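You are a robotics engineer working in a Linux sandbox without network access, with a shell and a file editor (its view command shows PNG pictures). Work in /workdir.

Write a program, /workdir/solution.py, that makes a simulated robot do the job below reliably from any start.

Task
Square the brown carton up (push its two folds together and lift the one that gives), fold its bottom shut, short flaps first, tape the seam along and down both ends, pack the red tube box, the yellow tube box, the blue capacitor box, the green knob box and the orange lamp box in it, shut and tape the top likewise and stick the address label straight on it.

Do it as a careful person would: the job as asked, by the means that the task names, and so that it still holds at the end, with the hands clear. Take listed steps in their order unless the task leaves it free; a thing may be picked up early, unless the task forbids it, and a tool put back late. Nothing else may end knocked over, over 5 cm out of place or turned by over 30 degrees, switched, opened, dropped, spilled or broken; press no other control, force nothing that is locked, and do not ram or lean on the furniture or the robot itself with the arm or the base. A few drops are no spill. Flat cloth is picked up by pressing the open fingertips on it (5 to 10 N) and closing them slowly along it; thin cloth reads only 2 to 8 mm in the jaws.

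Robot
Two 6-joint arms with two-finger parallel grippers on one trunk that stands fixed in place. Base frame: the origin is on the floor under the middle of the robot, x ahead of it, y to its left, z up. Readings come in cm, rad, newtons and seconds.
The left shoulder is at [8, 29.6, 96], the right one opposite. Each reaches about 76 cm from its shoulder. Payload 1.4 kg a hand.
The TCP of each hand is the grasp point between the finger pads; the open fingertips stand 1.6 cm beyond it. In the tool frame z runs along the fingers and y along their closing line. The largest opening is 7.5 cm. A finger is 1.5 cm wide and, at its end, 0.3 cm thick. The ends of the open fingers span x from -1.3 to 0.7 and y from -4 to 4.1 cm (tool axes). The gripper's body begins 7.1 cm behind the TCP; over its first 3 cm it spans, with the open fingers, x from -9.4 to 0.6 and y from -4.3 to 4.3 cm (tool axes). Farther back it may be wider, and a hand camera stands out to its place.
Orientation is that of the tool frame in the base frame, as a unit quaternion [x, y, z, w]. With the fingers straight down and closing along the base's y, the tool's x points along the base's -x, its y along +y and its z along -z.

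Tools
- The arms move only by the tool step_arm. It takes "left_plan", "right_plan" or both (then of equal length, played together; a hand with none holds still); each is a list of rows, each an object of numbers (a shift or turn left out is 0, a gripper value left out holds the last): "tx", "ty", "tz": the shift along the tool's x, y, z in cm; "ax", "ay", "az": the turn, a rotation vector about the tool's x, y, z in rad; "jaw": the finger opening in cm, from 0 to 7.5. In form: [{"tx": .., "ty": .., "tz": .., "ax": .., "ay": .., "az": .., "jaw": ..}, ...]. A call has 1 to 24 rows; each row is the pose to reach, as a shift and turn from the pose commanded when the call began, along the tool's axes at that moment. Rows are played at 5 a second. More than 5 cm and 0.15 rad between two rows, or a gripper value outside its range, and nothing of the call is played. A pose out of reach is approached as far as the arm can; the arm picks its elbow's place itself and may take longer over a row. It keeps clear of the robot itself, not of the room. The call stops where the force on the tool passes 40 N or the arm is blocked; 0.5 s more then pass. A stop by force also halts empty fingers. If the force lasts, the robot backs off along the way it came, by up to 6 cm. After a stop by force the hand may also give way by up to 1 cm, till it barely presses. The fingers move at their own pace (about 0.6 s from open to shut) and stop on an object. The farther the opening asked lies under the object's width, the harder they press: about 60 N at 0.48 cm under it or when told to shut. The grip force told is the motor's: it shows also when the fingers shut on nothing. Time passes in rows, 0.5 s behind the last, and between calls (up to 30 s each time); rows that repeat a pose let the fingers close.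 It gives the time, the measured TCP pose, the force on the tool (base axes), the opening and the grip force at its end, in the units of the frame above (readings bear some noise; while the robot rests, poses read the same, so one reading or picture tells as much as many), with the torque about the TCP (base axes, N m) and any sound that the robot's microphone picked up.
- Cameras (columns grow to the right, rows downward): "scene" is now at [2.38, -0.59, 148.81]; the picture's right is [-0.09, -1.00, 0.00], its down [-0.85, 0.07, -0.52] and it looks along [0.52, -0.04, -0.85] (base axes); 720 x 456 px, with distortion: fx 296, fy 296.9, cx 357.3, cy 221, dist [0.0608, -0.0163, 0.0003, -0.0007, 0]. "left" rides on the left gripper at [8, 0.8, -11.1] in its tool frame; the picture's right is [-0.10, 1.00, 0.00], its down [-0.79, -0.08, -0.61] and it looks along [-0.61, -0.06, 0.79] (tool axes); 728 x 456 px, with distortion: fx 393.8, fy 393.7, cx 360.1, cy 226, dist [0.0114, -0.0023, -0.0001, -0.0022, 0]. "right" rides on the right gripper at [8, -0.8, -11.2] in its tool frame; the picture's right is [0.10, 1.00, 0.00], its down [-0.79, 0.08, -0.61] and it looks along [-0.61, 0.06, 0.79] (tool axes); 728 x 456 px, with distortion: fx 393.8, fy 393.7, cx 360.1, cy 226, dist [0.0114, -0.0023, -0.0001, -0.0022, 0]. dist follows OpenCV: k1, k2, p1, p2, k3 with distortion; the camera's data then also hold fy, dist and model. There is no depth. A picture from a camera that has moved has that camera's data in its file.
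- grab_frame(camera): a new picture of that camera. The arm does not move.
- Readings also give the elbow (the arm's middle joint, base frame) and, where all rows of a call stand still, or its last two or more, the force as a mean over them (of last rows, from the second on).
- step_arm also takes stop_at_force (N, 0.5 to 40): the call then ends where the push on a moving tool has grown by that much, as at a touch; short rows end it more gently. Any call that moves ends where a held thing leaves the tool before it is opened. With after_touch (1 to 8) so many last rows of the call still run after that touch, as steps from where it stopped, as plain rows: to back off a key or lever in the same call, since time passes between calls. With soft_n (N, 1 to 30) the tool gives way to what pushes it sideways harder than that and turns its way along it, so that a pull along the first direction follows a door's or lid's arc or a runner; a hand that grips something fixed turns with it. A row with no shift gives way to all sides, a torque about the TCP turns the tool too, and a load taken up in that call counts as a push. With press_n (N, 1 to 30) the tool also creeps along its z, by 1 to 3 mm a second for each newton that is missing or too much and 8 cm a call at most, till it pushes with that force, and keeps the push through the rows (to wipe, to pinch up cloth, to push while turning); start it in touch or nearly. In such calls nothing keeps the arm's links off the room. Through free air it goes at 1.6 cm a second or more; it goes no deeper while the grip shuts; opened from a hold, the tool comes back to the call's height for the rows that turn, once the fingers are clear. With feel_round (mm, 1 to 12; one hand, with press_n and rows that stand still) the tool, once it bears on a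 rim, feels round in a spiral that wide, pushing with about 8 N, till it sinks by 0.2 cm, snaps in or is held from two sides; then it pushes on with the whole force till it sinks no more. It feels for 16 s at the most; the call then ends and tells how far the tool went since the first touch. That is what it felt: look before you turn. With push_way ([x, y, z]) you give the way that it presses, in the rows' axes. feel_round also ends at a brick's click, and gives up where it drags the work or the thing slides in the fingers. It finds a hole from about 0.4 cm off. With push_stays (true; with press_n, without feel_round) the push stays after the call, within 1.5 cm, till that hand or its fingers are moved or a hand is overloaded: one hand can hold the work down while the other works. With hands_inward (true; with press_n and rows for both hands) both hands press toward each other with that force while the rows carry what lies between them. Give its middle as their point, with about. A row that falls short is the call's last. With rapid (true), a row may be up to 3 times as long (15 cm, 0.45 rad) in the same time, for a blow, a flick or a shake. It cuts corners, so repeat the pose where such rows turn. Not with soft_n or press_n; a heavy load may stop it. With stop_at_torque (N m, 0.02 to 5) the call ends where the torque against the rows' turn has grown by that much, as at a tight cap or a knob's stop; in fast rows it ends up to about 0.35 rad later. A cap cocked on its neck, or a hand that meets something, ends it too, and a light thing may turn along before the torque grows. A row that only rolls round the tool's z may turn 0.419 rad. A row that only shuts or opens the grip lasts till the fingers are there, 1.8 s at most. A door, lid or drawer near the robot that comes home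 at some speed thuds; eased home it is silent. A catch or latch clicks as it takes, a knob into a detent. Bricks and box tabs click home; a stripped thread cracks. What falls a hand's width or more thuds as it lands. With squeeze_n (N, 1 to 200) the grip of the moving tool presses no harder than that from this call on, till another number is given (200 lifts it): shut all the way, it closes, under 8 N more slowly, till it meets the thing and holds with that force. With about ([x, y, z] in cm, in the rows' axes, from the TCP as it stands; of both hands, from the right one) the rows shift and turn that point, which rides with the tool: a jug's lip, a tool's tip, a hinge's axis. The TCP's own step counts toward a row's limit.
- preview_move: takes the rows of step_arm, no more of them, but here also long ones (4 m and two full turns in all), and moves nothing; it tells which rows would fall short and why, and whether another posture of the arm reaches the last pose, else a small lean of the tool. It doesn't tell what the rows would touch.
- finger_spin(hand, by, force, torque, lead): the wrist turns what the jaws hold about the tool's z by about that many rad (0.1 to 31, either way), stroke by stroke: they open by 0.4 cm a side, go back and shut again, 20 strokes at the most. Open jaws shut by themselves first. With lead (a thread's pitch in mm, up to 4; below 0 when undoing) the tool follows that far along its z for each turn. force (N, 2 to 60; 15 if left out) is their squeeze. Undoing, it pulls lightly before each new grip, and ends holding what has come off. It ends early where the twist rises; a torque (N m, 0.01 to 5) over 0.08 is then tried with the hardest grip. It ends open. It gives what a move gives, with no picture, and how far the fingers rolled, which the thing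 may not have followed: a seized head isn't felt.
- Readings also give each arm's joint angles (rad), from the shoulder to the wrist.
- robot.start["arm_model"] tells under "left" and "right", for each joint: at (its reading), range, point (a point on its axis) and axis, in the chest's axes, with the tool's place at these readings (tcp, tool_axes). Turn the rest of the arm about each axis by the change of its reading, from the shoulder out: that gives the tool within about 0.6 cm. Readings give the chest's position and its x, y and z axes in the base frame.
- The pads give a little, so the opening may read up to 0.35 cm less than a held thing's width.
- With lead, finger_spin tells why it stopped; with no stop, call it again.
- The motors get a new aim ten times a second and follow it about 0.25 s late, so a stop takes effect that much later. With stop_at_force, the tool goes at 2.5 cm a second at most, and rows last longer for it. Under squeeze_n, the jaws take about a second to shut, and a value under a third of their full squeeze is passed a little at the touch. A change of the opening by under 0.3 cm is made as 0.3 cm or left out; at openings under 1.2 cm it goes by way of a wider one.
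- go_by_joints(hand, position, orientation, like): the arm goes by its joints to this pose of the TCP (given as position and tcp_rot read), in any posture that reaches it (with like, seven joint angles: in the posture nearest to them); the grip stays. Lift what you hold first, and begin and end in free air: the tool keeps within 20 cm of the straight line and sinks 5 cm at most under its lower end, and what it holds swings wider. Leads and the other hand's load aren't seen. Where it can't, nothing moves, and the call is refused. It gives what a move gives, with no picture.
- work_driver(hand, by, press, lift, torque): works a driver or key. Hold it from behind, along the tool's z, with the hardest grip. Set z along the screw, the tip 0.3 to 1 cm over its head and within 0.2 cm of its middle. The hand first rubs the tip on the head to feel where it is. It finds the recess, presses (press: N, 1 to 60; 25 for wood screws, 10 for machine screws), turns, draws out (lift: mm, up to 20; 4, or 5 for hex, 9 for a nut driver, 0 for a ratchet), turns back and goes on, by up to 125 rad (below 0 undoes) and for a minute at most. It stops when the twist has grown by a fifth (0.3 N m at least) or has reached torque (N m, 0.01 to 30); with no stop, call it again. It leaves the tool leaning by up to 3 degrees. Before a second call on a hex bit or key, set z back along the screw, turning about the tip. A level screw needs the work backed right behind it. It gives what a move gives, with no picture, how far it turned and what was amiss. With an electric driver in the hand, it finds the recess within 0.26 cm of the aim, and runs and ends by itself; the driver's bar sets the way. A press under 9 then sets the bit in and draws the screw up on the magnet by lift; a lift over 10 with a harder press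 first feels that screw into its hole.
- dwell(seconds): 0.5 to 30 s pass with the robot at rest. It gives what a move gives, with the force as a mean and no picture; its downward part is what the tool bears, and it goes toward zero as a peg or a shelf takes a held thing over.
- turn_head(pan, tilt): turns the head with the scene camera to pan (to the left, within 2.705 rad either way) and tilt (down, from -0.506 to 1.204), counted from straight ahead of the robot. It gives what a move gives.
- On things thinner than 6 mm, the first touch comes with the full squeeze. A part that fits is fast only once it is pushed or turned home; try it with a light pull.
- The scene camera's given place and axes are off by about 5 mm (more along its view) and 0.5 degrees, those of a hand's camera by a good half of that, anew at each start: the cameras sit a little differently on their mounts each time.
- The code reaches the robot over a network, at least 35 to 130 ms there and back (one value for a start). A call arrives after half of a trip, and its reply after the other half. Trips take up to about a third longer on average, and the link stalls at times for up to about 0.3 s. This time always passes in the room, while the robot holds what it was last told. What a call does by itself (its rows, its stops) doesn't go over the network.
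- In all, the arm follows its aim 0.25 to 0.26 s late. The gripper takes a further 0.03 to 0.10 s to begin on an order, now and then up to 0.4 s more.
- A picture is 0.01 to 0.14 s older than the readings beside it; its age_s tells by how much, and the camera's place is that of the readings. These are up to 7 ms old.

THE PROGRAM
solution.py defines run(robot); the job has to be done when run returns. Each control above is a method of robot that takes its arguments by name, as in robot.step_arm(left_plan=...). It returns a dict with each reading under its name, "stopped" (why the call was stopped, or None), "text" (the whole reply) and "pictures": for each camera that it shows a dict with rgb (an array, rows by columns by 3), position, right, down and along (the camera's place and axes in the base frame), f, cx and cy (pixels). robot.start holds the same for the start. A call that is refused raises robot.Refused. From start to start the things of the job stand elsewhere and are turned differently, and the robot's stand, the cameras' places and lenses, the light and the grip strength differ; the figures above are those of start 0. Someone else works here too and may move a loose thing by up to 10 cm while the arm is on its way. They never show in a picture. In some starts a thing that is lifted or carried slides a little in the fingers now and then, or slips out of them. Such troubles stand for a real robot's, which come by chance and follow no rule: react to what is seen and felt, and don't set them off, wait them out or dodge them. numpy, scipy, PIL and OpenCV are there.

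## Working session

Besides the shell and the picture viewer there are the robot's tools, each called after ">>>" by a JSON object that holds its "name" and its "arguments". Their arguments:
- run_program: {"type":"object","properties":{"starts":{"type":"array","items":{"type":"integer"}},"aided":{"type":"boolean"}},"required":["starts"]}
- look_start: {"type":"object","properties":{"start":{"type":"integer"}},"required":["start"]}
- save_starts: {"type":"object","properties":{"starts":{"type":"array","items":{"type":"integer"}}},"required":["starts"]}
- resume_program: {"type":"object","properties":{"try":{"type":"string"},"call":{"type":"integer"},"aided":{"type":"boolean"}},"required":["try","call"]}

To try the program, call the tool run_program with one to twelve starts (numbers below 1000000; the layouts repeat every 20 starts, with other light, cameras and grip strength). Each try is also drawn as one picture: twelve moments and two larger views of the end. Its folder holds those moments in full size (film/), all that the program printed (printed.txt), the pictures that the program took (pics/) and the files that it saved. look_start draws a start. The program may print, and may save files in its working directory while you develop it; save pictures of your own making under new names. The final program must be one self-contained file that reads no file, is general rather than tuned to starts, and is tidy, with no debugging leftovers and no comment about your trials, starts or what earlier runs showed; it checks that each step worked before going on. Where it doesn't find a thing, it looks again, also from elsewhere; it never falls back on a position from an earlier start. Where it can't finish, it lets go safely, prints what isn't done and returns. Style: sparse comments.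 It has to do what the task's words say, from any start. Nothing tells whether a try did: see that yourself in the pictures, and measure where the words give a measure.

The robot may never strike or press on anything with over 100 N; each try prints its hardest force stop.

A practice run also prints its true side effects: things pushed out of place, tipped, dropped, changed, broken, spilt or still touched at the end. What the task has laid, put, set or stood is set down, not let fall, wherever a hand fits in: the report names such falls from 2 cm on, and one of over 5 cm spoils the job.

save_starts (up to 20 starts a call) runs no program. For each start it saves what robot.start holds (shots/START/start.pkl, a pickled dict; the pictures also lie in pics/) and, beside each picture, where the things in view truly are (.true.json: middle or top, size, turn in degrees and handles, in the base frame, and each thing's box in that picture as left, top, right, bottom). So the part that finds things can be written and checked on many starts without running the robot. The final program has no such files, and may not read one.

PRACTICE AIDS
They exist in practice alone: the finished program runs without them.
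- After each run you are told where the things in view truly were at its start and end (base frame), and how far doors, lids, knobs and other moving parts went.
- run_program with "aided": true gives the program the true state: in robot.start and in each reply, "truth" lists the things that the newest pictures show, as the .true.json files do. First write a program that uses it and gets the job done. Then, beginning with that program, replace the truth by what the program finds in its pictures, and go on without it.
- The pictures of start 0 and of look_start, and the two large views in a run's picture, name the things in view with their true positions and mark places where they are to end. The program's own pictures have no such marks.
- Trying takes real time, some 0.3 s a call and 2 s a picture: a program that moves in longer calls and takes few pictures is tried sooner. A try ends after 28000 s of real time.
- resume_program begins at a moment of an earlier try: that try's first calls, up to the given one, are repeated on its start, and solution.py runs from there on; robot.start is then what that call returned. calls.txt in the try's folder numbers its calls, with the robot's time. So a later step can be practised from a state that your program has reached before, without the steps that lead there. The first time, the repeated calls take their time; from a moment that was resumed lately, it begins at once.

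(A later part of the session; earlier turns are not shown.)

```bash
cd /workdir; ls; ls dev src runs | head -120
```

```text
__pycache__
dev
pics
runs
shots
solution.py
src
start0
tmp
dev:
cal.pkl
chk.py
crop.py
devlib.py
dry.py
e1.py
e10.py
e11.py
e12.py
e13.py
e14.py
e15.py
e16.py
e17.py
e18.py
e19.py
e2.py
e20.py
e21.py
e22.py
e23.py
e24.py
e25.py
e26.py
e27.py
e28.py
e3.py
e4.py
e5.py
e6.py
e7.py
e8.py
e9.py
env.py
explib.py
fit1.py
fit2.py
fit3.py
kin.py
lg.sh
mk.sh
model.py
mont.py
vis.py

runs:
002_start12
003_start0
004_start0
005_start0
006_start14
007_start14
008_start14
009_start10
009_start30
009_start50
010_start10
011_start10
012_start10
013_start10
014_start10
015_start10
016_start10
017_start10
018_start10
019_start10
020_start10
021_start10
022_start10
023_start10
024_start10
025_start10
026_start10
027_start10
028_start10
029_start10
030_start10
031_start10
032_start10
033_start10
034_start10
035_start10
036_start10
037_start10

src:
a_geom.py
b_arm.py
```

```bash
cd /workdir; cat src/a_geom.py src/b_arm.py
```

```text
import cv2
import numpy as np
from scipy.ndimage import map_coordinates
from scipy.optimize import least_squares
from scipy.spatial.transform import Rotation

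X, Y, Z = np.eye(3)
DOWN = np.diag([-1.0, 1.0, -1.0])
TIP = 1.6


class Failed(Exception):
    pass


def vec(*v):
    return np.array(v, float)


def unit(v):
    return np.asarray(v, float) / np.linalg.norm(v)


def turn(v):
    return Rotation.from_rotvec(v).as_matrix()


def rotvec(R):
    return Rotation.from_matrix(R).as_rotvec()


def rx(deg):
    c, s = np.cos(np.radians(deg)), np.sin(np.radians(deg))
    return np.array([[1, 0, 0], [0, c, -s], [0, s, c]])


def ry(deg):
    c, s = np.cos(np.radians(deg)), np.sin(np.radians(deg))
    return np.array([[c, 0, s], [0, 1, 0], [-s, 0, c]])


def rz(deg):
    c, s = np.cos(np.radians(deg)), np.sin(np.radians(deg))
    return np.array([[c, -s, 0], [s, c, 0], [0, 0, 1]])


def axes(z, x=None, y=None):
    """Frame with this z and the nearest x or y."""
    z = unit(z)
    if x is not None:
        y = unit(np.cross(z, x))
    x = unit(np.cross(y, z))
    return np.column_stack([x, np.cross(z, x), z])


def wrap(deg, period=360):
    return (deg + period / 2) % period - period / 2


def tip(point, R):
    """Tool pose that puts the fingertips at a point."""
    return np.asarray(point, float) - TIP * R[:, 2], R


def between(a, b, cm, rad):
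    """Poses from a (left out) to b in steps of at most cm and rad."""
    v = rotvec(b[1] @ a[1].T)
    n = int(max(1, np.ceil(np.linalg.norm(b[0] - a[0]) / cm), np.ceil(np.linalg.norm(v) / rad)))
    return [(a[0] + (b[0] - a[0]) * k / n, turn(v * k / n) @ a[1]) for k in range(1, n + 1)]


# ---------------------------------------------------------------- arms

UPPER, FORE, BEND, WRIST = 26.4, 25.225, 0.2404, 7.38
HAND = vec(4.4, 0, 16.68)
LIMITS = np.array([[-2.58, 3.01], [-1.53, 2.05], [0.45, 3.05], [-1.535, 1.535], [0.04, 3.10], [-2.059, 2.059]])
FRICTION = np.radians([0.38, 1.35, 1.0, 1.15, 1.25, 1.15])
DROOP = np.radians([0, -0.15, -0.2, 0, 0, 0])
STIFFNESS = vec(80, 80, 80, 10, 10, 10)
HOME = vec(-0.35, 0.0, 1.75, 1.2, 1.57, -0.35)


class Arm:
    """Joint angles are as read; poses are true ones, that is, corrected by offset and bias."""

    def __init__(self, side):
        self.side = side
        self.sign = -1 if side == 'left' else 1
        self.base = vec(6, -30 * self.sign, 96)
        self.offset, self.bias = np.zeros(6), np.zeros(3)
        self.trim = np.zeros(6)
        self.way = np.zeros(6)
        self.load = self.weight = None

    def chain(self, q):
        s, d = self.sign, np.degrees(q)
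        R1 = rz(s * d[0])
        shoulder = self.base + 2 * R1[:, 0]
        elbow = shoulder + UPPER * R1 @ ry(d[1])[:, 2]
        pitch = elbow + FORE * R1 @ ry(d[1] + d[2] - np.degrees(BEND))[:, 2]
        R4 = R1 @ ry(d[1] + d[2] + d[3])
        wrist = pitch + WRIST * R4[:, 2]
        R = R4 @ rx(s * (d[4] - 90)) @ rz(s * d[5])
        points = np.array([self.base, shoulder, elbow, pitch, wrist, wrist])
        spins = np.array([s * Z, R1[:, 1], R1[:, 1], R1[:, 1], s * R4[:, 0], s * R[:, 2]])
        return wrist + R @ HAND, R, points, spins

    def pose(self, q=None):
        P, R = self.chain((self.q if q is None else q) + self.offset)[:2]
        return P + self.bias, R

    def solve(self, P, R):
        """Joints for a pose and their least distance from a limit (negative: out of reach)."""
        s = self.sign
        w = P - R @ HAND - self.base - self.bias
        yaw = np.arctan2(w[1], w[0])
        M = rz(-np.degrees(yaw)) @ R
        lean = np.arctan2(M[0, 2], M[2, 2])
        r, h = np.hypot(w[0], w[1]) - 2 - WRIST * np.sin(lean), w[2] - WRIST * np.cos(lean)
        c = (r * r + h * h - UPPER ** 2 - FORE ** 2) / (2 * UPPER * FORE)
        bend = np.arccos(np.clip(c, -1, 1))
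        q2 = np.arctan2(r, h) - np.arctan2(FORE * np.sin(bend), UPPER + FORE * np.cos(bend))
        q4 = wrap(lean - q2 - bend - BEND, 2 * np.pi)
        q = vec(s * yaw, q2, bend + BEND, q4, np.pi / 2 - s * np.arcsin(np.clip(M[1, 2], -1, 1)),
                s * np.arctan2(M[1, 0], M[1, 1])) - self.offset
        return q, min((q - LIMITS[:, 0]).min(), (LIMITS[:, 1] - q).min()) - max(0, c - 1)

    def joints(self, P, R):
        q, room = self.solve(P, R)
        if room < 0:
            raise Failed(f'the {self.side} hand cannot reach {np.round(P)}')
        return q

    def yielding(self, q, force, point):
        """How far the joints give while the tool exerts a force at a point of its own frame."""
        P, R, points, spins = self.chain(q + self.offset)
        return (np.cross(P + R @ point - points, force) * spins).sum(1) / 100 / STIFFNESS

    def command(self, q):
        """Motor aim that brings the joints to q against friction and load."""
        step = q - self.goal
        self.way = np.where(np.abs(step) > 5e-4, np.sign(step), self.way)
        self.goal = q
        aim = q + FRICTION * self.way + DROOP + self.trim
        for load in (self.load, self.weight):
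            if load is not None:
                aim = aim + self.yielding(q, *load)
        return np.clip(aim, LIMITS[:, 0] - vec(0, 0, 0.1, 0, 0, 0), LIMITS[:, 1])

    def read(self, reply):
        k = self.side + '_'
        self.q = np.delete(reply[k + 'joint angles'], 2)
        self.force = np.array(reply[k + 'contact_force'])
        self.width = reply[k + 'grip_width']

    def rest(self):
        self.aim, self.goal = self.q.copy(), self.q.copy()
        self.way, self.trim = np.zeros(6), np.zeros(6)

    @property
    def target(self):
        return self.pose(self.goal)

    @property
    def tip(self):
        P, R = self.pose()
        return P + TIP * R[:, 2]


class Body:
    def __init__(self, robot):
        self.robot = robot
        self.left, self.right = self.arms = Arm('left'), Arm('right')
        self.note(robot.start)
        for arm in self.arms:
            arm.rest()

    def note(self, reply):
        for arm in self.arms:
            arm.read(reply)
        return reply

    def drive(self, aims, jaws=None, **options):
        """Plays lists of motor aims; gives the reason of a stop, if any."""
        n = max(map(len, aims.values()))
        rows = {arm: [arm.aim] for arm in aims}
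        for k in range(n):
            ends = {arm: (rows[arm][-1], a[min(k, len(a) - 1)]) for arm, a in aims.items()}
            parts = 1
            for arm, (a, b) in ends.items():
                (P0, R0), (P1, R1) = arm.chain(a)[:2], arm.chain(b)[:2]
                parts = max(parts, int(np.linalg.norm(P1 - P0) / 4.7) + 1,
                            int(np.linalg.norm(rotvec(R0.T @ R1)) / 0.143) + 1)
            for arm, (a, b) in ends.items():
                rows[arm] += [a + (b - a) * (i + 1) / parts for i in range(parts)]
        for first in range(1, len(next(iter(rows.values()))), 24):
            plans = {}
            for arm, qs in rows.items():
                P0, R0 = arm.chain(arm.aim)[:2]
                plan = plans[arm.side + '_plan'] = []
                for q in qs[first:first + 24]:
                    P, R = arm.chain(q)[:2]
                    values = np.r_[R0.T @ (P - P0), rotvec(R0.T @ R)].tolist()
                    plan.append(dict(zip(('tx', 'ty', 'tz', 'ax', 'ay', 'az'), values)))
                    if jaws and arm in jaws:
                        plan[-1]['jaw'] = float(jaws[arm])
                    arm.aim = q
            stopped = self.note(self.robot.step_arm(**plans, **options))['stopped']
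            if stopped:
                for arm in aims:
                    arm.rest()
                return stopped

    def follow(self, paths, jaws=None, **options):
        """Moves the hands through lists of poses, one pose a row."""
        joints = {arm: [arm.joints(*pose) for pose in path] for arm, path in paths.items()}
        return self.drive({arm: [arm.command(q) for q in qs] for arm, qs in joints.items()}, jaws, **options)

    def move(self, arm, *poses, speed=2.5, jaw=None, **options):
        """Straight lines through the poses, at about speed cm a row."""
        path = [arm.target]
        for pose in poses:
            path += between(path[-1], pose, speed, min(0.12, 0.06 * speed))
        return self.follow({arm: path[1:]}, None if jaw is None else {arm: jaw}, **options)

    def shift(self, arm, by, **options):
        P, R = arm.target
        return self.move(arm, (P + by, R), **options)

    def swing(self, goals, jaws=None):
        """Moves arms to joint goals along straight lines in joint space."""
        for arm in goals:
            arm.trim = np.zeros(6)
        n = int(max(np.abs(q - arm.goal) @ vec(12, 11, 9, 7, 6, 6) for arm, q in goals.items())) + 1
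        return self.drive({arm: [arm.command(q) for q in np.linspace(arm.goal, goal, n + 1)[1:]]
                           for arm, goal in goals.items()}, jaws)

    def settle(self, *arms, rounds=2):
        """Removes what is left of the joints' lag, in free air."""
        for _ in range(rounds):
            aims = {}
            for arm in arms:
                miss = arm.goal - arm.q
                off = np.abs(miss) > np.radians([0.08, 0.12, 0.12, 0.25, 0.3, 0.6])
                if off.any():
                    arm.trim = arm.trim + miss * off * np.where(miss * arm.way < 0, 0.5, 1)
                    arm.way = np.where(off, np.sign(miss), arm.way)
                    aims[arm] = [arm.command(arm.goal)]
            if aims:
                self.drive(aims)

    def jaw(self, arm, opening, **options):
        return self.drive({arm: [arm.aim]}, {arm: opening}, **options)

    def jump(self, arm, q):
        """Goes by joints, which also fixes the commanded pose absolutely."""
        P, R = arm.chain(q)[:2]
        self.note(self.robot.go_by_joints(hand=arm.side, position=P.tolist(), like=np.insert(q, 2, 0).tolist(),
                                          orientation=Rotation.from_matrix(R).as_quat().tolist()))
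        arm.rest()
        arm.aim = q.copy()
```

```bash
cd /workdir; cat dev/devlib.py dev/mk.sh dev/dry.py dev/lg.sh dev/crop.py dev/mont.py dev/env.py
```

```text
# ---- dev helpers
import pickle, builtins
np.set_printoptions(precision=2, suppress=True, linewidth=170)
_log = open('log.txt', 'w')
def log(*a):
    builtins.print(*a, file=_log, flush=True)
class Spy:
    def __init__(s, robot, n=0):
        s.r, s.n, s.start, s.Refused = robot, n, robot.start, robot.Refused
        s.truth = {}; s.last = robot.start; s.eat(robot.start)
    def eat(s, r):
        t = r.get('truth')
        if t:
            t = t['things'] if isinstance(t, dict) else t
            s.seen = {x['name']: x for x in t}; s.truth.update(s.seen)
    def __getattr__(s, k):
        def f(**kw):
            r = getattr(s.r, k)(**kw); s.n += 1; s.eat(r); s.last = r
            if r.get('stopped'): log('#%d STOP' % s.n, k, r['stopped'])
            if 'sound' in r.get('text', '') or 'heard' in r.get('text', ''): log('#%d' % s.n, [l for l in r['text'].split('\n') if 'sound' in l or 'heard' in l])
            return r
        return f
def show(b, *arms, tag=''):
    for a in arms:
        P, R = a.pose(); P1, R1 = a.target
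        log('#%d' % b.robot.n, tag, a.side[0].upper(), 'tip', a.tip.round(1), 'err', (a.tip - P1 - TIP * R1[:, 2]).round(1), np.degrees(rotvec(R @ R1.T)).round(0), 'f', a.force.round(0), 'w %.2f' % a.width)
def pic(b, cam, name=None):
    r = b.robot.grab_frame(camera=cam); p = r['pictures'][cam]
    if name: pickle.dump((p, r.get('truth'), {a.side: (a.q, (a.offset, a.bias), a.width) for a in b.arms}), open(name + '.pkl', 'wb'))
    return p
def angles(b, tag=''):
    t = b.robot.seen; c = t.get('brown carton')
    log('  ', tag, 'CARTON', c and (c['centre'], c['yaw'], c['tilt']), ' '.join('%s=%.1f' % (''.join(w[0] for w in n.split()[2:]), x['now']) for n, x in sorted(t.items()) if 'now' in x))
OFF10 = {'left': np.radians([0.3, 0, -0.4, -2.4, 2.0, -0.7]), 'right': np.radians([0.25, 0, -0.2, 2.0, 0.7, 5.8])}
BIAS10 = {'left': vec(-1.3, -0.42, -0.1), 'right': vec(0.7, -0.32, -0.25)}
def snap(b, name, **extra):
    st = {a.side: {k: v for k, v in a.__dict__.items()} for a in b.arms}
    pickle.dump((b.robot.n, st, extra), open('snap_%s.pkl' % name, 'wb')); log('SNAP', name, 'call', b.robot.n)
def begin(robot):
    if SNAP:
        import base64
        n, st, extra = pickle.loads(base64.b64decode(SNAP))
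        b = Body.__new__(Body); b.robot = Spy(robot, n); b.left, b.right = b.arms = Arm('left'), Arm('right')
        for a in b.arms:
            a.__dict__.update(st[a.side])
            if 'bias' not in st[a.side]: a.offset, a.bias = OFF10[a.side], BIAS10[a.side]
        b.extra = extra
        return b
    b = Body(Spy(robot))
    for a in b.arms:
        a.offset, a.bias = OFF10[a.side], BIAS10[a.side]; b.jump(a, HOME)
    return b
def ramp(b, loads, n=8, at=vec(0, 0, TIP)):
    aims = {a: [] for a in loads}
    for a, F in loads.items():
        F0 = a.load[0] if a.load else np.zeros(3)
        for k in range(1, n + 1):
            a.load = (F0 + (np.array(F) - F0) * k / n, at)
            aims[a].append(a.command(a.goal))
    return b.drive(aims)
def cframe(b):
    c = b.robot.truth['brown carton']
    return vec(c['centre'][0], c['centre'][1], 74), rz(c['yaw'] + 90)
def track(b, frames, loads=None, jaws=None):
    """frames: list of {arm: (pose, force or None)}"""
    aims = {a: [] for a in frames[0]}
    for f in frames:
        for a, (pose, F) in f.items():
            a.load = None if F is None else (np.asarray(F, float), vec(0, 0, TIP))
            aims[a].append(a.command(a.joints(*pose)))
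    return b.drive(aims, jaws)
def both(b, goals, speed=2.0, jaws=None):
    n = max(len(between(a.target, p, speed, min(0.12, 0.06 * speed))) for a, p in goals.items())
    def lerp(a, p, k): return a[0] + (p[0] - a[0]) * k, turn(rotvec(p[1] @ a[1].T) * k) @ a[1]
    return b.follow({a: [lerp(a.target, p, (i + 1) / n) for i in range(n)] for a, p in goals.items()}, jaws)
def cstate(b, tag='', name=None, cam='scene'):
    pic(b, cam, name); angles(b, tag)
#!/bin/bash
# mk.sh exp.py [snapfile]
cd /workdir; { cat src/a_*.py src/b_*.py dev/devlib.py; if [ -n "$2" ]; then echo "SNAP='$(base64 -w0 $2)'"; else echo SNAP=None; fi; cat dev/$1; } > solution.py; python3 -m py_compile solution.py
[ -n "$2" ] && python3 dev/dry.py
import os,sys,traceback
os.chdir('/workdir/tmp')
g={'__name__':'x'}; exec(compile(open('/workdir/solution.py').read(),'/workdir/solution.py','exec'),g)
np=g['np']
class Mock:
    pass
Spy0=g["Spy"]
Spy0.seen={}
class Mock:
    Refused=RuntimeError; start={}
    def __getattr__(s,k): return lambda **kw:{'pictures':{kw.get('camera'):None},'stopped':None}
worst={}
def drive(s,aims,jaws=None,**o):
    for a in aims: a.q=a.goal.copy(); a.aim=aims[a][-1]
g['Body'].drive=drive; g['Body'].settle=lambda *a,**k:None
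oj=g['Arm'].joints
def joints(s,P,R):
    q,room=s.solve(P,R); f=[x for x in traceback.extract_stack() if x.name not in('joints','follow','move','track','both','shift','<listcomp>','<dictcomp>')][-1]
    if room<0.05:
        k=(s.side,f.line[:70]); j=np.argmin(np.minimum(q-g['LIMITS'][:,0],g['LIMITS'][:,1]-q))+1
        if k not in worst or room<worst[k][0]: worst[k]=(room,j,P.round())
    return q
g['Arm'].joints=joints
for k in ('pic','cstate','angles','snap','show'): g[k]=lambda *a,**k:None
try: g['run'](Mock())
except Exception: print(''.join(traceback.format_exc().splitlines(True)[-4:]))
for k,v in worst.items(): print('IK',k,'%.0f q%d'%(np.degrees(v[0]),v[1]),v[2])
#!/bin/bash
cd /workdir; cat $(ls -d runs/* | tail -1)/log.txt | sed -e 's/ [br]w=[^ ]*//g' -e "s/'box': \[[^]]*\]//" -e "s/'size': \[[^]]*\], //" -e "s/'name': //" -e "s/'foot_top_z': \[[^]]*\], //" | cut -c1-200
import sys, cv2, numpy as np, pickle
def load(f):
    return pickle.load(open(f,'rb'))[0]['rgb'][:,:,::-1] if f.endswith('.pkl') else cv2.imread(f)
cols=int(sys.argv[1]); sc=float(sys.argv[2]); x0,y0,x1,y1=map(int,sys.argv[3].split(',')); ims=[]
for f in sys.argv[4:]:
    im=load(f)[y0:y1,x0:x1]
    if sc<0: im=im[::-1,::-1]
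    im=cv2.resize(im,None,fx=abs(sc),fy=abs(sc),interpolation=cv2.INTER_CUBIC if abs(sc)>1 else cv2.INTER_AREA)
    im=(255*(im/255.)**0.75).astype(np.uint8)
    cv2.putText(im,f.split('/')[-1][:-4],(5,18),0,0.6,(0,255,255),2); ims.append(im)
while len(ims)%cols: ims.append(np.zeros_like(ims[0]))
cv2.imwrite('/workdir/tmp/m.png',np.vstack([np.hstack(ims[i:i+cols]) for i in range(0,len(ims),cols)]))
import sys, cv2, numpy as np, pickle
def load(f):
    if f.endswith('.pkl'):
        return pickle.load(open(f,'rb'))[0]['rgb'][:,:,::-1]
    return cv2.imread(f)
out, cols, sc = sys.argv[1], int(sys.argv[2]), float(sys.argv[3])
ims=[]
for f in sys.argv[4:]:
    im=load(f); im=cv2.resize(im,(int(728*sc),int(456*sc)),interpolation=cv2.INTER_AREA if sc<1 else cv2.INTER_CUBIC)
    cv2.putText(im,f.split('/')[-1][:-4],(5,18),0,0.6,(0,255,255),2)
    ims.append(im)
while len(ims)%cols: ims.append(np.zeros_like(ims[0]))
cv2.imwrite(out,np.vstack([np.hstack(ims[i:i+cols]) for i in range(0,len(ims),cols)]))
import glob,pickle,sys
for f in sorted(glob.glob('/workdir/src/[ab]_*.py')): exec(open(f).read())
np.set_printoptions(precision=2, suppress=True, linewidth=170)
L,R=Arm('left'),Arm('right')
def lastrun(): return sorted(glob.glob('/workdir/runs/*'))[-1]
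def ld(n,d=None): return pickle.load(open(f'{d or lastrun()}/{n}.pkl','rb'))
def things(tr): return {t['name']:t for t in (tr['things'] if isinstance(tr,dict) else tr)}
def truecam(d,side):
    p,tr,arms=d
    if side=='scene': return np.array(p['position']),np.column_stack([p['right'],p['down'],p['along']])
    A=L if side=='left' else R
    q,off,w=arms[side]; A.offset,A.bias=off if len(off)==2 else (OFF10[side],BIAS10[side])
    P,Q=A.pose(q); P0,Q0=A.chain(q)[:2]
    C=np.column_stack([p['right'],p['down'],p['along']]); c=np.array(p['position'])
    return P+Q@Q0.T@(c-P0), Q@Q0.T@C
def projd(d,side,pts):
    c,C=truecam(d,side); p=d[0]
    K=np.array([[p['f'],0,p['cx']],[0,p['fy'],p['cy']],[0,0,1]])
    return cv2.projectPoints((np.atleast_2d(pts)-c)@C,np.zeros(3),np.zeros(3),K,np.array(p['dist'],float))[0][:,0]
def poly(im,d,side,pts,col=(0,255,0),closed=True):
    pts=np.array(pts,float); 
    if closed: pts=np.vstack([pts,pts[:1]])
    pts=np.vstack([np.linspace(a,b,8) for a,b in zip(pts,pts[1:])])
    c,C=truecam(d,side); v=(pts-c)@C; ok=(v[:,2]>1)&(np.abs(v[:,0]/v[:,2])<1.6)&(np.abs(v[:,1]/v[:,2])<1.2)
    if ok.sum()>1: cv2.polylines(im,[np.int32(projd(d,side,pts[ok])*16)],False,col,1,cv2.LINE_AA,4)
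def bgr(d): return np.ascontiguousarray(d[0]['rgb'][:,:,::-1])
OFF10 = {'left': np.radians([0.3, 0, -0.4, -2.4, 2.0, -0.7]), 'right': np.radians([0.25, 0, -0.2, 2.0, 0.7, 5.8])}
BIAS10 = {'left': vec(-1.3, -0.42, -0.1), 'right': vec(0.7, -0.32, -0.25)}
```

```bash
cd /workdir; for e in e12 e21 e22 e25 e28; do echo "=== $e"; cat dev/$e.py; done
```

```text
=== e12
def run(robot):
    b = begin(robot); L, R = b.arms
    b.robot.truth = b.extra['truth']
    O, W = cframe(b)
    A, C = O + W @ [0, 12, 0], O + W @ [0, -29, 0]
    RL, RR = rx(-35) @ ry(-10) @ DOWN, rx(38) @ ry(-10) @ DOWN
    b.swing({L: L.joints(*tip(A + [0, 1.5, 8], RL)), R: R.joints(*tip(C + [0, -1.5, 8], RR))})
    b.move(L, tip(A + [0, 1.5, 1.5], RL)); b.move(R, tip(C + [0, -1.5, 1.5], RR)); b.settle(L, R)
    for a in (L, R):
        b.shift(a, vec(0, 0, -2), speed=0.4); show(b, a, tag='down')
    zl, zr = L.tip[2], R.tip[2]
    b.move(L, tip([A[0], A[1] + 0.2, zl - 0.3], RL), speed=0.4)
    b.move(R, tip([C[0], C[1] - 1.5, zr + 0.6], RR), speed=0.4); b.settle(R)
    b.move(R, tip([C[0], C[1] + 0.3, zr + 0.6], RR), speed=0.4); show(b, L, R)
    ramp(b, {L: [0, -6, -6], R: [0, 6, 0]}); show(b, L, R, tag='6N')
    c0 = R.tip
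    b.shift(R, vec(0, 0, 2), speed=0.4)
    ramp(b, {L: [0, -14, -8], R: [0, 14, 0]}); show(b, L, R)
    def arc(t0, t1):
        aims = {L: [], R: []}
        for t in np.arange(t0 + 2.5, t1 + 0.1, 2.5):
            F = np.interp(t, [8, 30], [14, 6]); s, c = np.sin(np.radians(t)), np.cos(np.radians(t))
            P = c0 + [0, 17 * (1 - c), 17 * s - 0.6]
            u = unit(A - P) * [0, 1, 1]
            R.load = (u * F, vec(0, 0, TIP)); L.load = (vec(0, -u[1] * F, -4), vec(0, 0, TIP))
            aims[R].append(R.command(R.joints(*tip(P, RR))))
            aims[L].append(L.command(L.joints(*tip(A + [0, 0.2, zl - 74.3], RL))))
        b.drive(aims); show(b, L, R, tag='arc%d' % t1); pic(b, 'scene', 's%d' % t1); angles(b)
    arc(7.5, 85)
    def arc2(t0, t1, F=4):
        aims = []
        for t in np.linspace(t0, t1, int(abs(t1 - t0) / 3) + 1)[1:]:
            s, c = np.sin(np.radians(t)), np.cos(np.radians(t))
            R.load = (vec(0, F * 0.25 * (t < 120), -F), vec(0, 0, TIP))
            aims.append(R.command(R.joints(*tip(c0 + [0, 17 * (1 - c), 17 * s - 0.6], RR))))
        b.drive({R: aims}); show(b, R, tag='arc%d' % t1); pic(b, 'scene', 's%d' % t1); angles(b)
    ramp(b, {L: [0, -2, -4], R: [0, 2.5, -8]}); show(b, L, R)
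    ramp(b, {L: [0, 0, 0]}); L.load = None
    b.shift(L, vec(0, 3, 4), speed=0.7); pic(b, 'scene', 's85'); angles(b); b.shift(L, vec(-5, 15, 18))
    snap(b, 'sq90', truth=b.robot.truth, c0=c0)
    arc2(85, 110, 8); arc2(110, 130, 6); arc2(130, 150, 4)
    ramp(b, {R: [0, 0, 0]}); arc2(150, 130, 0); arc2(130, 110, 0); arc2(110, 90, 0); arc2(90, 70, 0); arc2(70, 50, 0)
    R.load = None
    b.shift(R, vec(0, -5, 3), speed=0.6); pic(b, 'scene', 'b0'); angles(b)
    snap(b, 'free', truth=b.robot.truth)
=== e21
def tumble(b, C0, yaw0, C1, yaw1, high=91.5, FF=10, p0=-68):
    L, R = b.arms
    def hands(C, yaw, psi, gap, F, up=0):
        W = rz(yaw); u = W @ Y
        return {a: (tip(C - a.sign * u * (12.4 + gap), W @ ry(psi + p0) @ rx(a.sign * 78) @ rz(-a.sign * 90) @ DOWN), a.sign * u * F + up * Z) for a in b.arms}
    pre = hands(C0 + 6 * Z, yaw0, 15, 5, 0)
    b.swing({a: a.joints(*p) for a, (p, F) in pre.items()}, {L: 7.5, R: 7.5})
    both(b, {a: p for a, (p, F) in hands(C0, yaw0, 0, 2, 0).items()}, 1.5)
    track(b, [hands(C0, yaw0, 0, g, 0) for g in np.linspace(2, 0, 6)] + [hands(C0, yaw0, 0, 0, F) for F in np.linspace(0, FF, 8)])
    show(b, L, R, tag='held'); cstate(b, 'held', 't1')
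    fr = []
    for s in np.linspace(0, 1, 36)[1:]:
        r = np.clip((s - 0.1) / 0.8, 0, 1)
        C = C0 + (C1 - C0) * r; C[2] = np.interp(s, [0, 0.25, 0.75, 1], [C0[2], high, high, C1[2] + 1])
        fr.append(hands(C, yaw0 + (yaw1 - yaw0) * r, 90 * r, 0, FF, 1.3))
    track(b, fr[:17]); cstate(b, 'mid', 't2'); track(b, fr[17:]); show(b, L, R, tag='turned'); cstate(b, 'turned', 't3')
    track(b, [hands(C1 + z * Z, yaw1, 90, 0, FF, z * 1.3) for z in np.linspace(1, -0.3, 5)]); show(b, L, R, tag='down'); cstate(b, 'down')
    track(b, [hands(C1 - 0.3 * Z, yaw1, 90, 0, F) for F in np.linspace(FF, 0, 6)] + [hands(C1 + g * Z, yaw1, 90 - 3 * g, g, 0) for g in np.linspace(0, 5, 8)])
    cstate(b, 'free', 't4')
def run(robot):
    b = begin(robot); L, R = b.arms
    b.shift(R, vec(0, -8, 4))
    tumble(b, vec(47.8, 2.0, 82.7), -2, vec(43, 0, 87.6), 0)
    snap(b, 'S', truth=b.robot.truth)
=== e22
def run(robot):
    b = begin(robot); L, R = b.arms
    H = {L: vec(40.2, 12.0, 92.3), R: vec(42.8, -12.3, 92.3)}
    def hand(a, th, r=6.5, up=0):
        beta = np.interp(th, [0, 90], [60, 35]); s, c = np.sin(np.radians(th)), np.cos(np.radians(th))
        n = vec(0, -a.sign * c, s)
        return tip(H[a] + r * vec(0, a.sign * s, c) + (0.4 + up) * n, ry(-5) @ rx(a.sign * beta) @ rz(a.sign * 90) @ DOWN), None
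    for a in b.arms: log(np.degrees([a.solve(*hand(a, t)[0])[1] for t in (-20, 0, 45, 90, 140)]))
    both(b, {a: tip(H[a] + [0, -9 * a.sign, 3], ry(-5) @ rx(a.sign * 60) @ rz(-a.sign * 90) @ DOWN) for a in b.arms})
    b.swing({a: a.joints(*hand(a, 0, 9, 6)[0]) for a in b.arms}, {L: 0, R: 0})
    both(b, {a: hand(a, 0, 6.5, 2)[0] for a in b.arms}, 1.5)
    def arc(t0, t1): track(b, [{a: hand(a, t) for a in b.arms} for t in np.linspace(t0, t1, int(abs(t1 - t0) / 7) + 1)])
    arc(-15, 90); show(b, L, R); cstate(b, '90')
    arc(90, 20); cstate(b, 'rel')
    arc(20, 120); show(b, L, R); cstate(b, '120')
    arc(120, 45); cstate(b, 'rel')
    arc(45, 150); show(b, L, R); cstate(b, '150')
    arc(150, 70); cstate(b, 'rel')
    both(b, {a: hand(a, 70, 6.5, 10)[0] for a in b.arms}, 1.5)
    b.robot.dwell(seconds=15); cstate(b, '15 s')
    snap(b, 'short', truth=b.robot.truth)
=== e25
def run(robot):
    b = begin(robot); L, R = b.arms
    O, W = vec(41.3, -0.2, 92.4), rz(8)
    def at(p, Q, F=None): return tip(O + W @ p, W @ Q), None if F is None else W @ F
    QH = ry(-6) @ rx(-42) @ rz(90) @ DOWN
    def long(a, th, r=6.0, up=0, F=0, y=0):
        k = a.sign; s, c = np.sin(np.radians(th)), np.cos(np.radians(th)); n = vec(-k * c, 0, s)
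        d = vec(np.interp(th, [0, 90], [0.55, 0.3]), 0.55, -np.interp(th, [0, 90], [0.55, 0.8])) if k > 0 else vec(np.interp(th, [0, 40], [-0.3, 0.05]), -0.8, -np.interp(th, [0, 90], [0.5, 0.9]))
        Q = axes(d, x=vec(0, 0, 1) if k > 0 else vec(0.6, -0.5, 0.6))
        return at(vec(-k * 8.6, y, 0.2) + r * vec(k * s, 0, c) + (0.4 + up) * n, Q, -F * n)
    b.swing({L: L.joints(*at(vec(3.5, -2, 11), QH)[0]), R: R.joints(*long(R, 0, 8, 5, y=-10)[0])})
    b.move(L, at(vec(3.5, -5.8, 6), QH)[0], speed=1.5)
    track(b, [{L: at(vec(3.5, -5.8, z), QH, vec(0, 0, -np.interp(z, [-0.5, 3], [5, 0])))} for z in np.linspace(6, -0.5, 10)]); show(b, L); cstate(b, 'held')
    b.move(R, long(R, 0, 6, 2.5)[0], speed=1.5)
    def arc(a, t0, t1, F): track(b, [{a: long(a, t, F=F * np.clip(t / 90, 0, 1))} for t in np.linspace(t0, t1, int(abs(t1 - t0) / 5) + 1)])
    arc(R, -20, 55, 5); show(b, L, R); cstate(b, 'near 55')
    track(b, [{L: at(vec(4, -5.8 + 0.6 * max(z, 0), z), QH)} for z in np.linspace(-0.5, 11, 10)]); cstate(b, 'left out')
    arc(R, 55, 90, 7); show(b, R); cstate(b, 'near 90')
    b.move(L, long(L, 0, 11, 2.5, y=3)[0], long(L, 0, 6, 2.5)[0], speed=2)
    arc(L, -20, 90, 6); show(b, L, R); cstate(b, 'far 90')
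    snap(b, 'shut', truth=b.robot.truth)
    track(b, [{a: long(a, t) for a in b.arms} for t in np.linspace(90, 25, 10)])
    both(b, {a: (a.target[0] + vec(0, -12 * a.sign, 5), a.target[1]) for a in b.arms}); cstate(b, 'rel')
    snap(b, 'long', truth=b.robot.truth)
=== e28
RO = vec(14.15, -5.05, 0)
gp, gr = vec(-4.2, -1.7, -0.5), ry(-20) @ rz(180) @ DOWN
def gpose(c, tilt, yaw):
    t = rz(yaw) @ X
    Rg = turn(np.radians(tilt) * np.cross(Z, t)) @ np.column_stack([-Z, -t, np.cross(Z, t)])
    return c + Rg @ (gp - RO), Rg @ gr
def run(robot):
    b = begin(robot); L, R = b.arms
    S = {'O': vec(41.2, -0.1, 92.3), 'W': rz(8)}
    def at(p, Q, F=None): return tip(S['O'] + S['W'] @ p, S['W'] @ Q), None if F is None else S['W'] @ F
    def long(a, th, r=6.2, up=0, F=0, y=0):
        k = a.sign; s, c = np.sin(np.radians(th)), np.cos(np.radians(th)); n = vec(-k * c, 0, s)
        Q = axes(vec(np.interp(th, [0, 90], [0.5, 0.35]), 0.65, -0.6), x=vec(0, 0, -1)) if k > 0 else ry(-12) @ rx(-np.interp(th, [0, 90], [55, 42])) @ rz(-90) @ DOWN
        y += -1.5 * (k < 0) * np.interp(th, [0, 40], [1, 0]) - k * np.interp(th, [50, 90], [0, 3])
        return at(vec(-k * 8.7, y, 0.35) + r * vec(k * s, 0, c) + (0.45 + up) * n, Q, -F * n)
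    def arc(f, t0, t1, F): track(b, [{a: f(a, t, F=F * np.clip(t / 90, 0.3, 1) * (t > 0)) for a in b.arms} for t in np.linspace(t0, t1, int(abs(t1 - t0) / 7) + 1)])
    def relook(tag):
        cstate(b, tag); t = b.robot.seen.get('brown carton inside'); log(t)
        if t: S['O'], S['W'] = vec(*t['top'][:2], 92.3), rz(t['yaw'] + 90)
    b.swing({a: a.joints(*long(a, 0, 11.5, 1, y=-3 * a.sign)[0]) for a in b.arms})
    both(b, {a: long(a, 0, 10, 2.5)[0] for a in b.arms}); both(b, {a: long(a, 0, 6.2, 2)[0] for a in b.arms}, 1.5)
    arc(long, -15, 45, 5); show(b, L, R); cstate(b, 'long 45')
    arc(long, 45, 92, 6); show(b, L, R); cstate(b, 'long 90'); b.robot.dwell(seconds=10)
    arc(long, 92, 35, 0); both(b, {a: (a.target[0] + vec(0, -12 * a.sign, 5), a.target[1]) for a in b.arms}); relook('rel')
    b.swing({R: HOME})
    QL = rx(-35) @ rz(-90) @ DOWN
    b.move(L, at(vec(0, 4, 9), QL)[0], jaw=7.5)
    track(b, [{L: at(vec(0, 4, z), QL, vec(0, 0, -np.interp(z, [0.6, 5], [10, 0])))} for z in np.linspace(8, 0.6, 14)]); show(b, L); relook('held')
    O0, y0 = S['O'].copy(), np.degrees(np.arctan2(S['W'][1, 0], S['W'][0, 0])); fr = []
    for s in np.linspace(0, 1, 24):
        S['O'], S['W'] = O0 + (vec(44, -5, 92.3) - O0) * s, rz(y0 + (33 - y0) * s); fr.append({L: at(vec(0, 4, 0.6), QL, vec(0, 0, -10))})
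    track(b, fr); show(b, L); relook('dragged')
    snap(b, 'held', truth=b.robot.truth)
    G0, GR = vec(53.4, -43.3, 76.9), rz(10)
    g1, r1 = vec(-6.3, -1.7, 0), ry(-20) @ DOWN
    P, Q = G0 + GR @ g1, GR @ r1
    b.swing({R: R.joints(P - 8 * Q[:, 2], Q)}, {R: 5.5})
    b.move(R, (P, Q), speed=1); b.jaw(R, 0)
    R.weight = (vec(0, 0, 4), r1.T @ (vec(3, 0, 0) - g1)); R.load = None
    G1, GR1 = vec(47, -43, 76.9), rz(65)
    b.move(R, (P + 6 * Z, Q), (G1 + GR1 @ g1 + 6 * Z, GR1 @ r1), (G1 + GR1 @ g1, GR1 @ r1), speed=1.5); R.weight = None
    b.shift(R, vec(0, 0, -0.2)); b.jaw(R, 5.5); b.shift(R, vec(0, 0, 9))
    P, Q = G1 + GR1 @ gp, GR1 @ gr
    b.swing({R: R.joints(P + 8 * Z, Q)}); pic(b, 'right'); g = b.robot.seen.get('red tape gun', dict(centre=G1, yaw=65)); log(g)
    P, Q = g['centre'] + rz(g['yaw']) @ gp, rz(g['yaw']) @ gr
    b.move(R, (P + 4 * Z, Q), speed=1); b.settle(R); b.move(R, (P, Q), speed=1); b.jaw(R, 0); show(b, R)
    R.weight = (vec(0, 0, 4), gr.T @ (vec(3, 0, 0) - gp))
    b.shift(R, vec(0, 0, 7), speed=1.5); b.shift(R, vec(-8, 0, 16))
    b.swing({R: R.joints(*gpose(S['O'] + S['W'] @ vec(0, -21, -3), 0, 123))}); b.settle(R, rounds=3); show(b, R)
    pic(b, 'right', 'g3'); log(b.robot.seen.get('red tape gun')); relook('ready'); pic(b, 'left')
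    snap(b, 'gun', truth=b.robot.truth)
```

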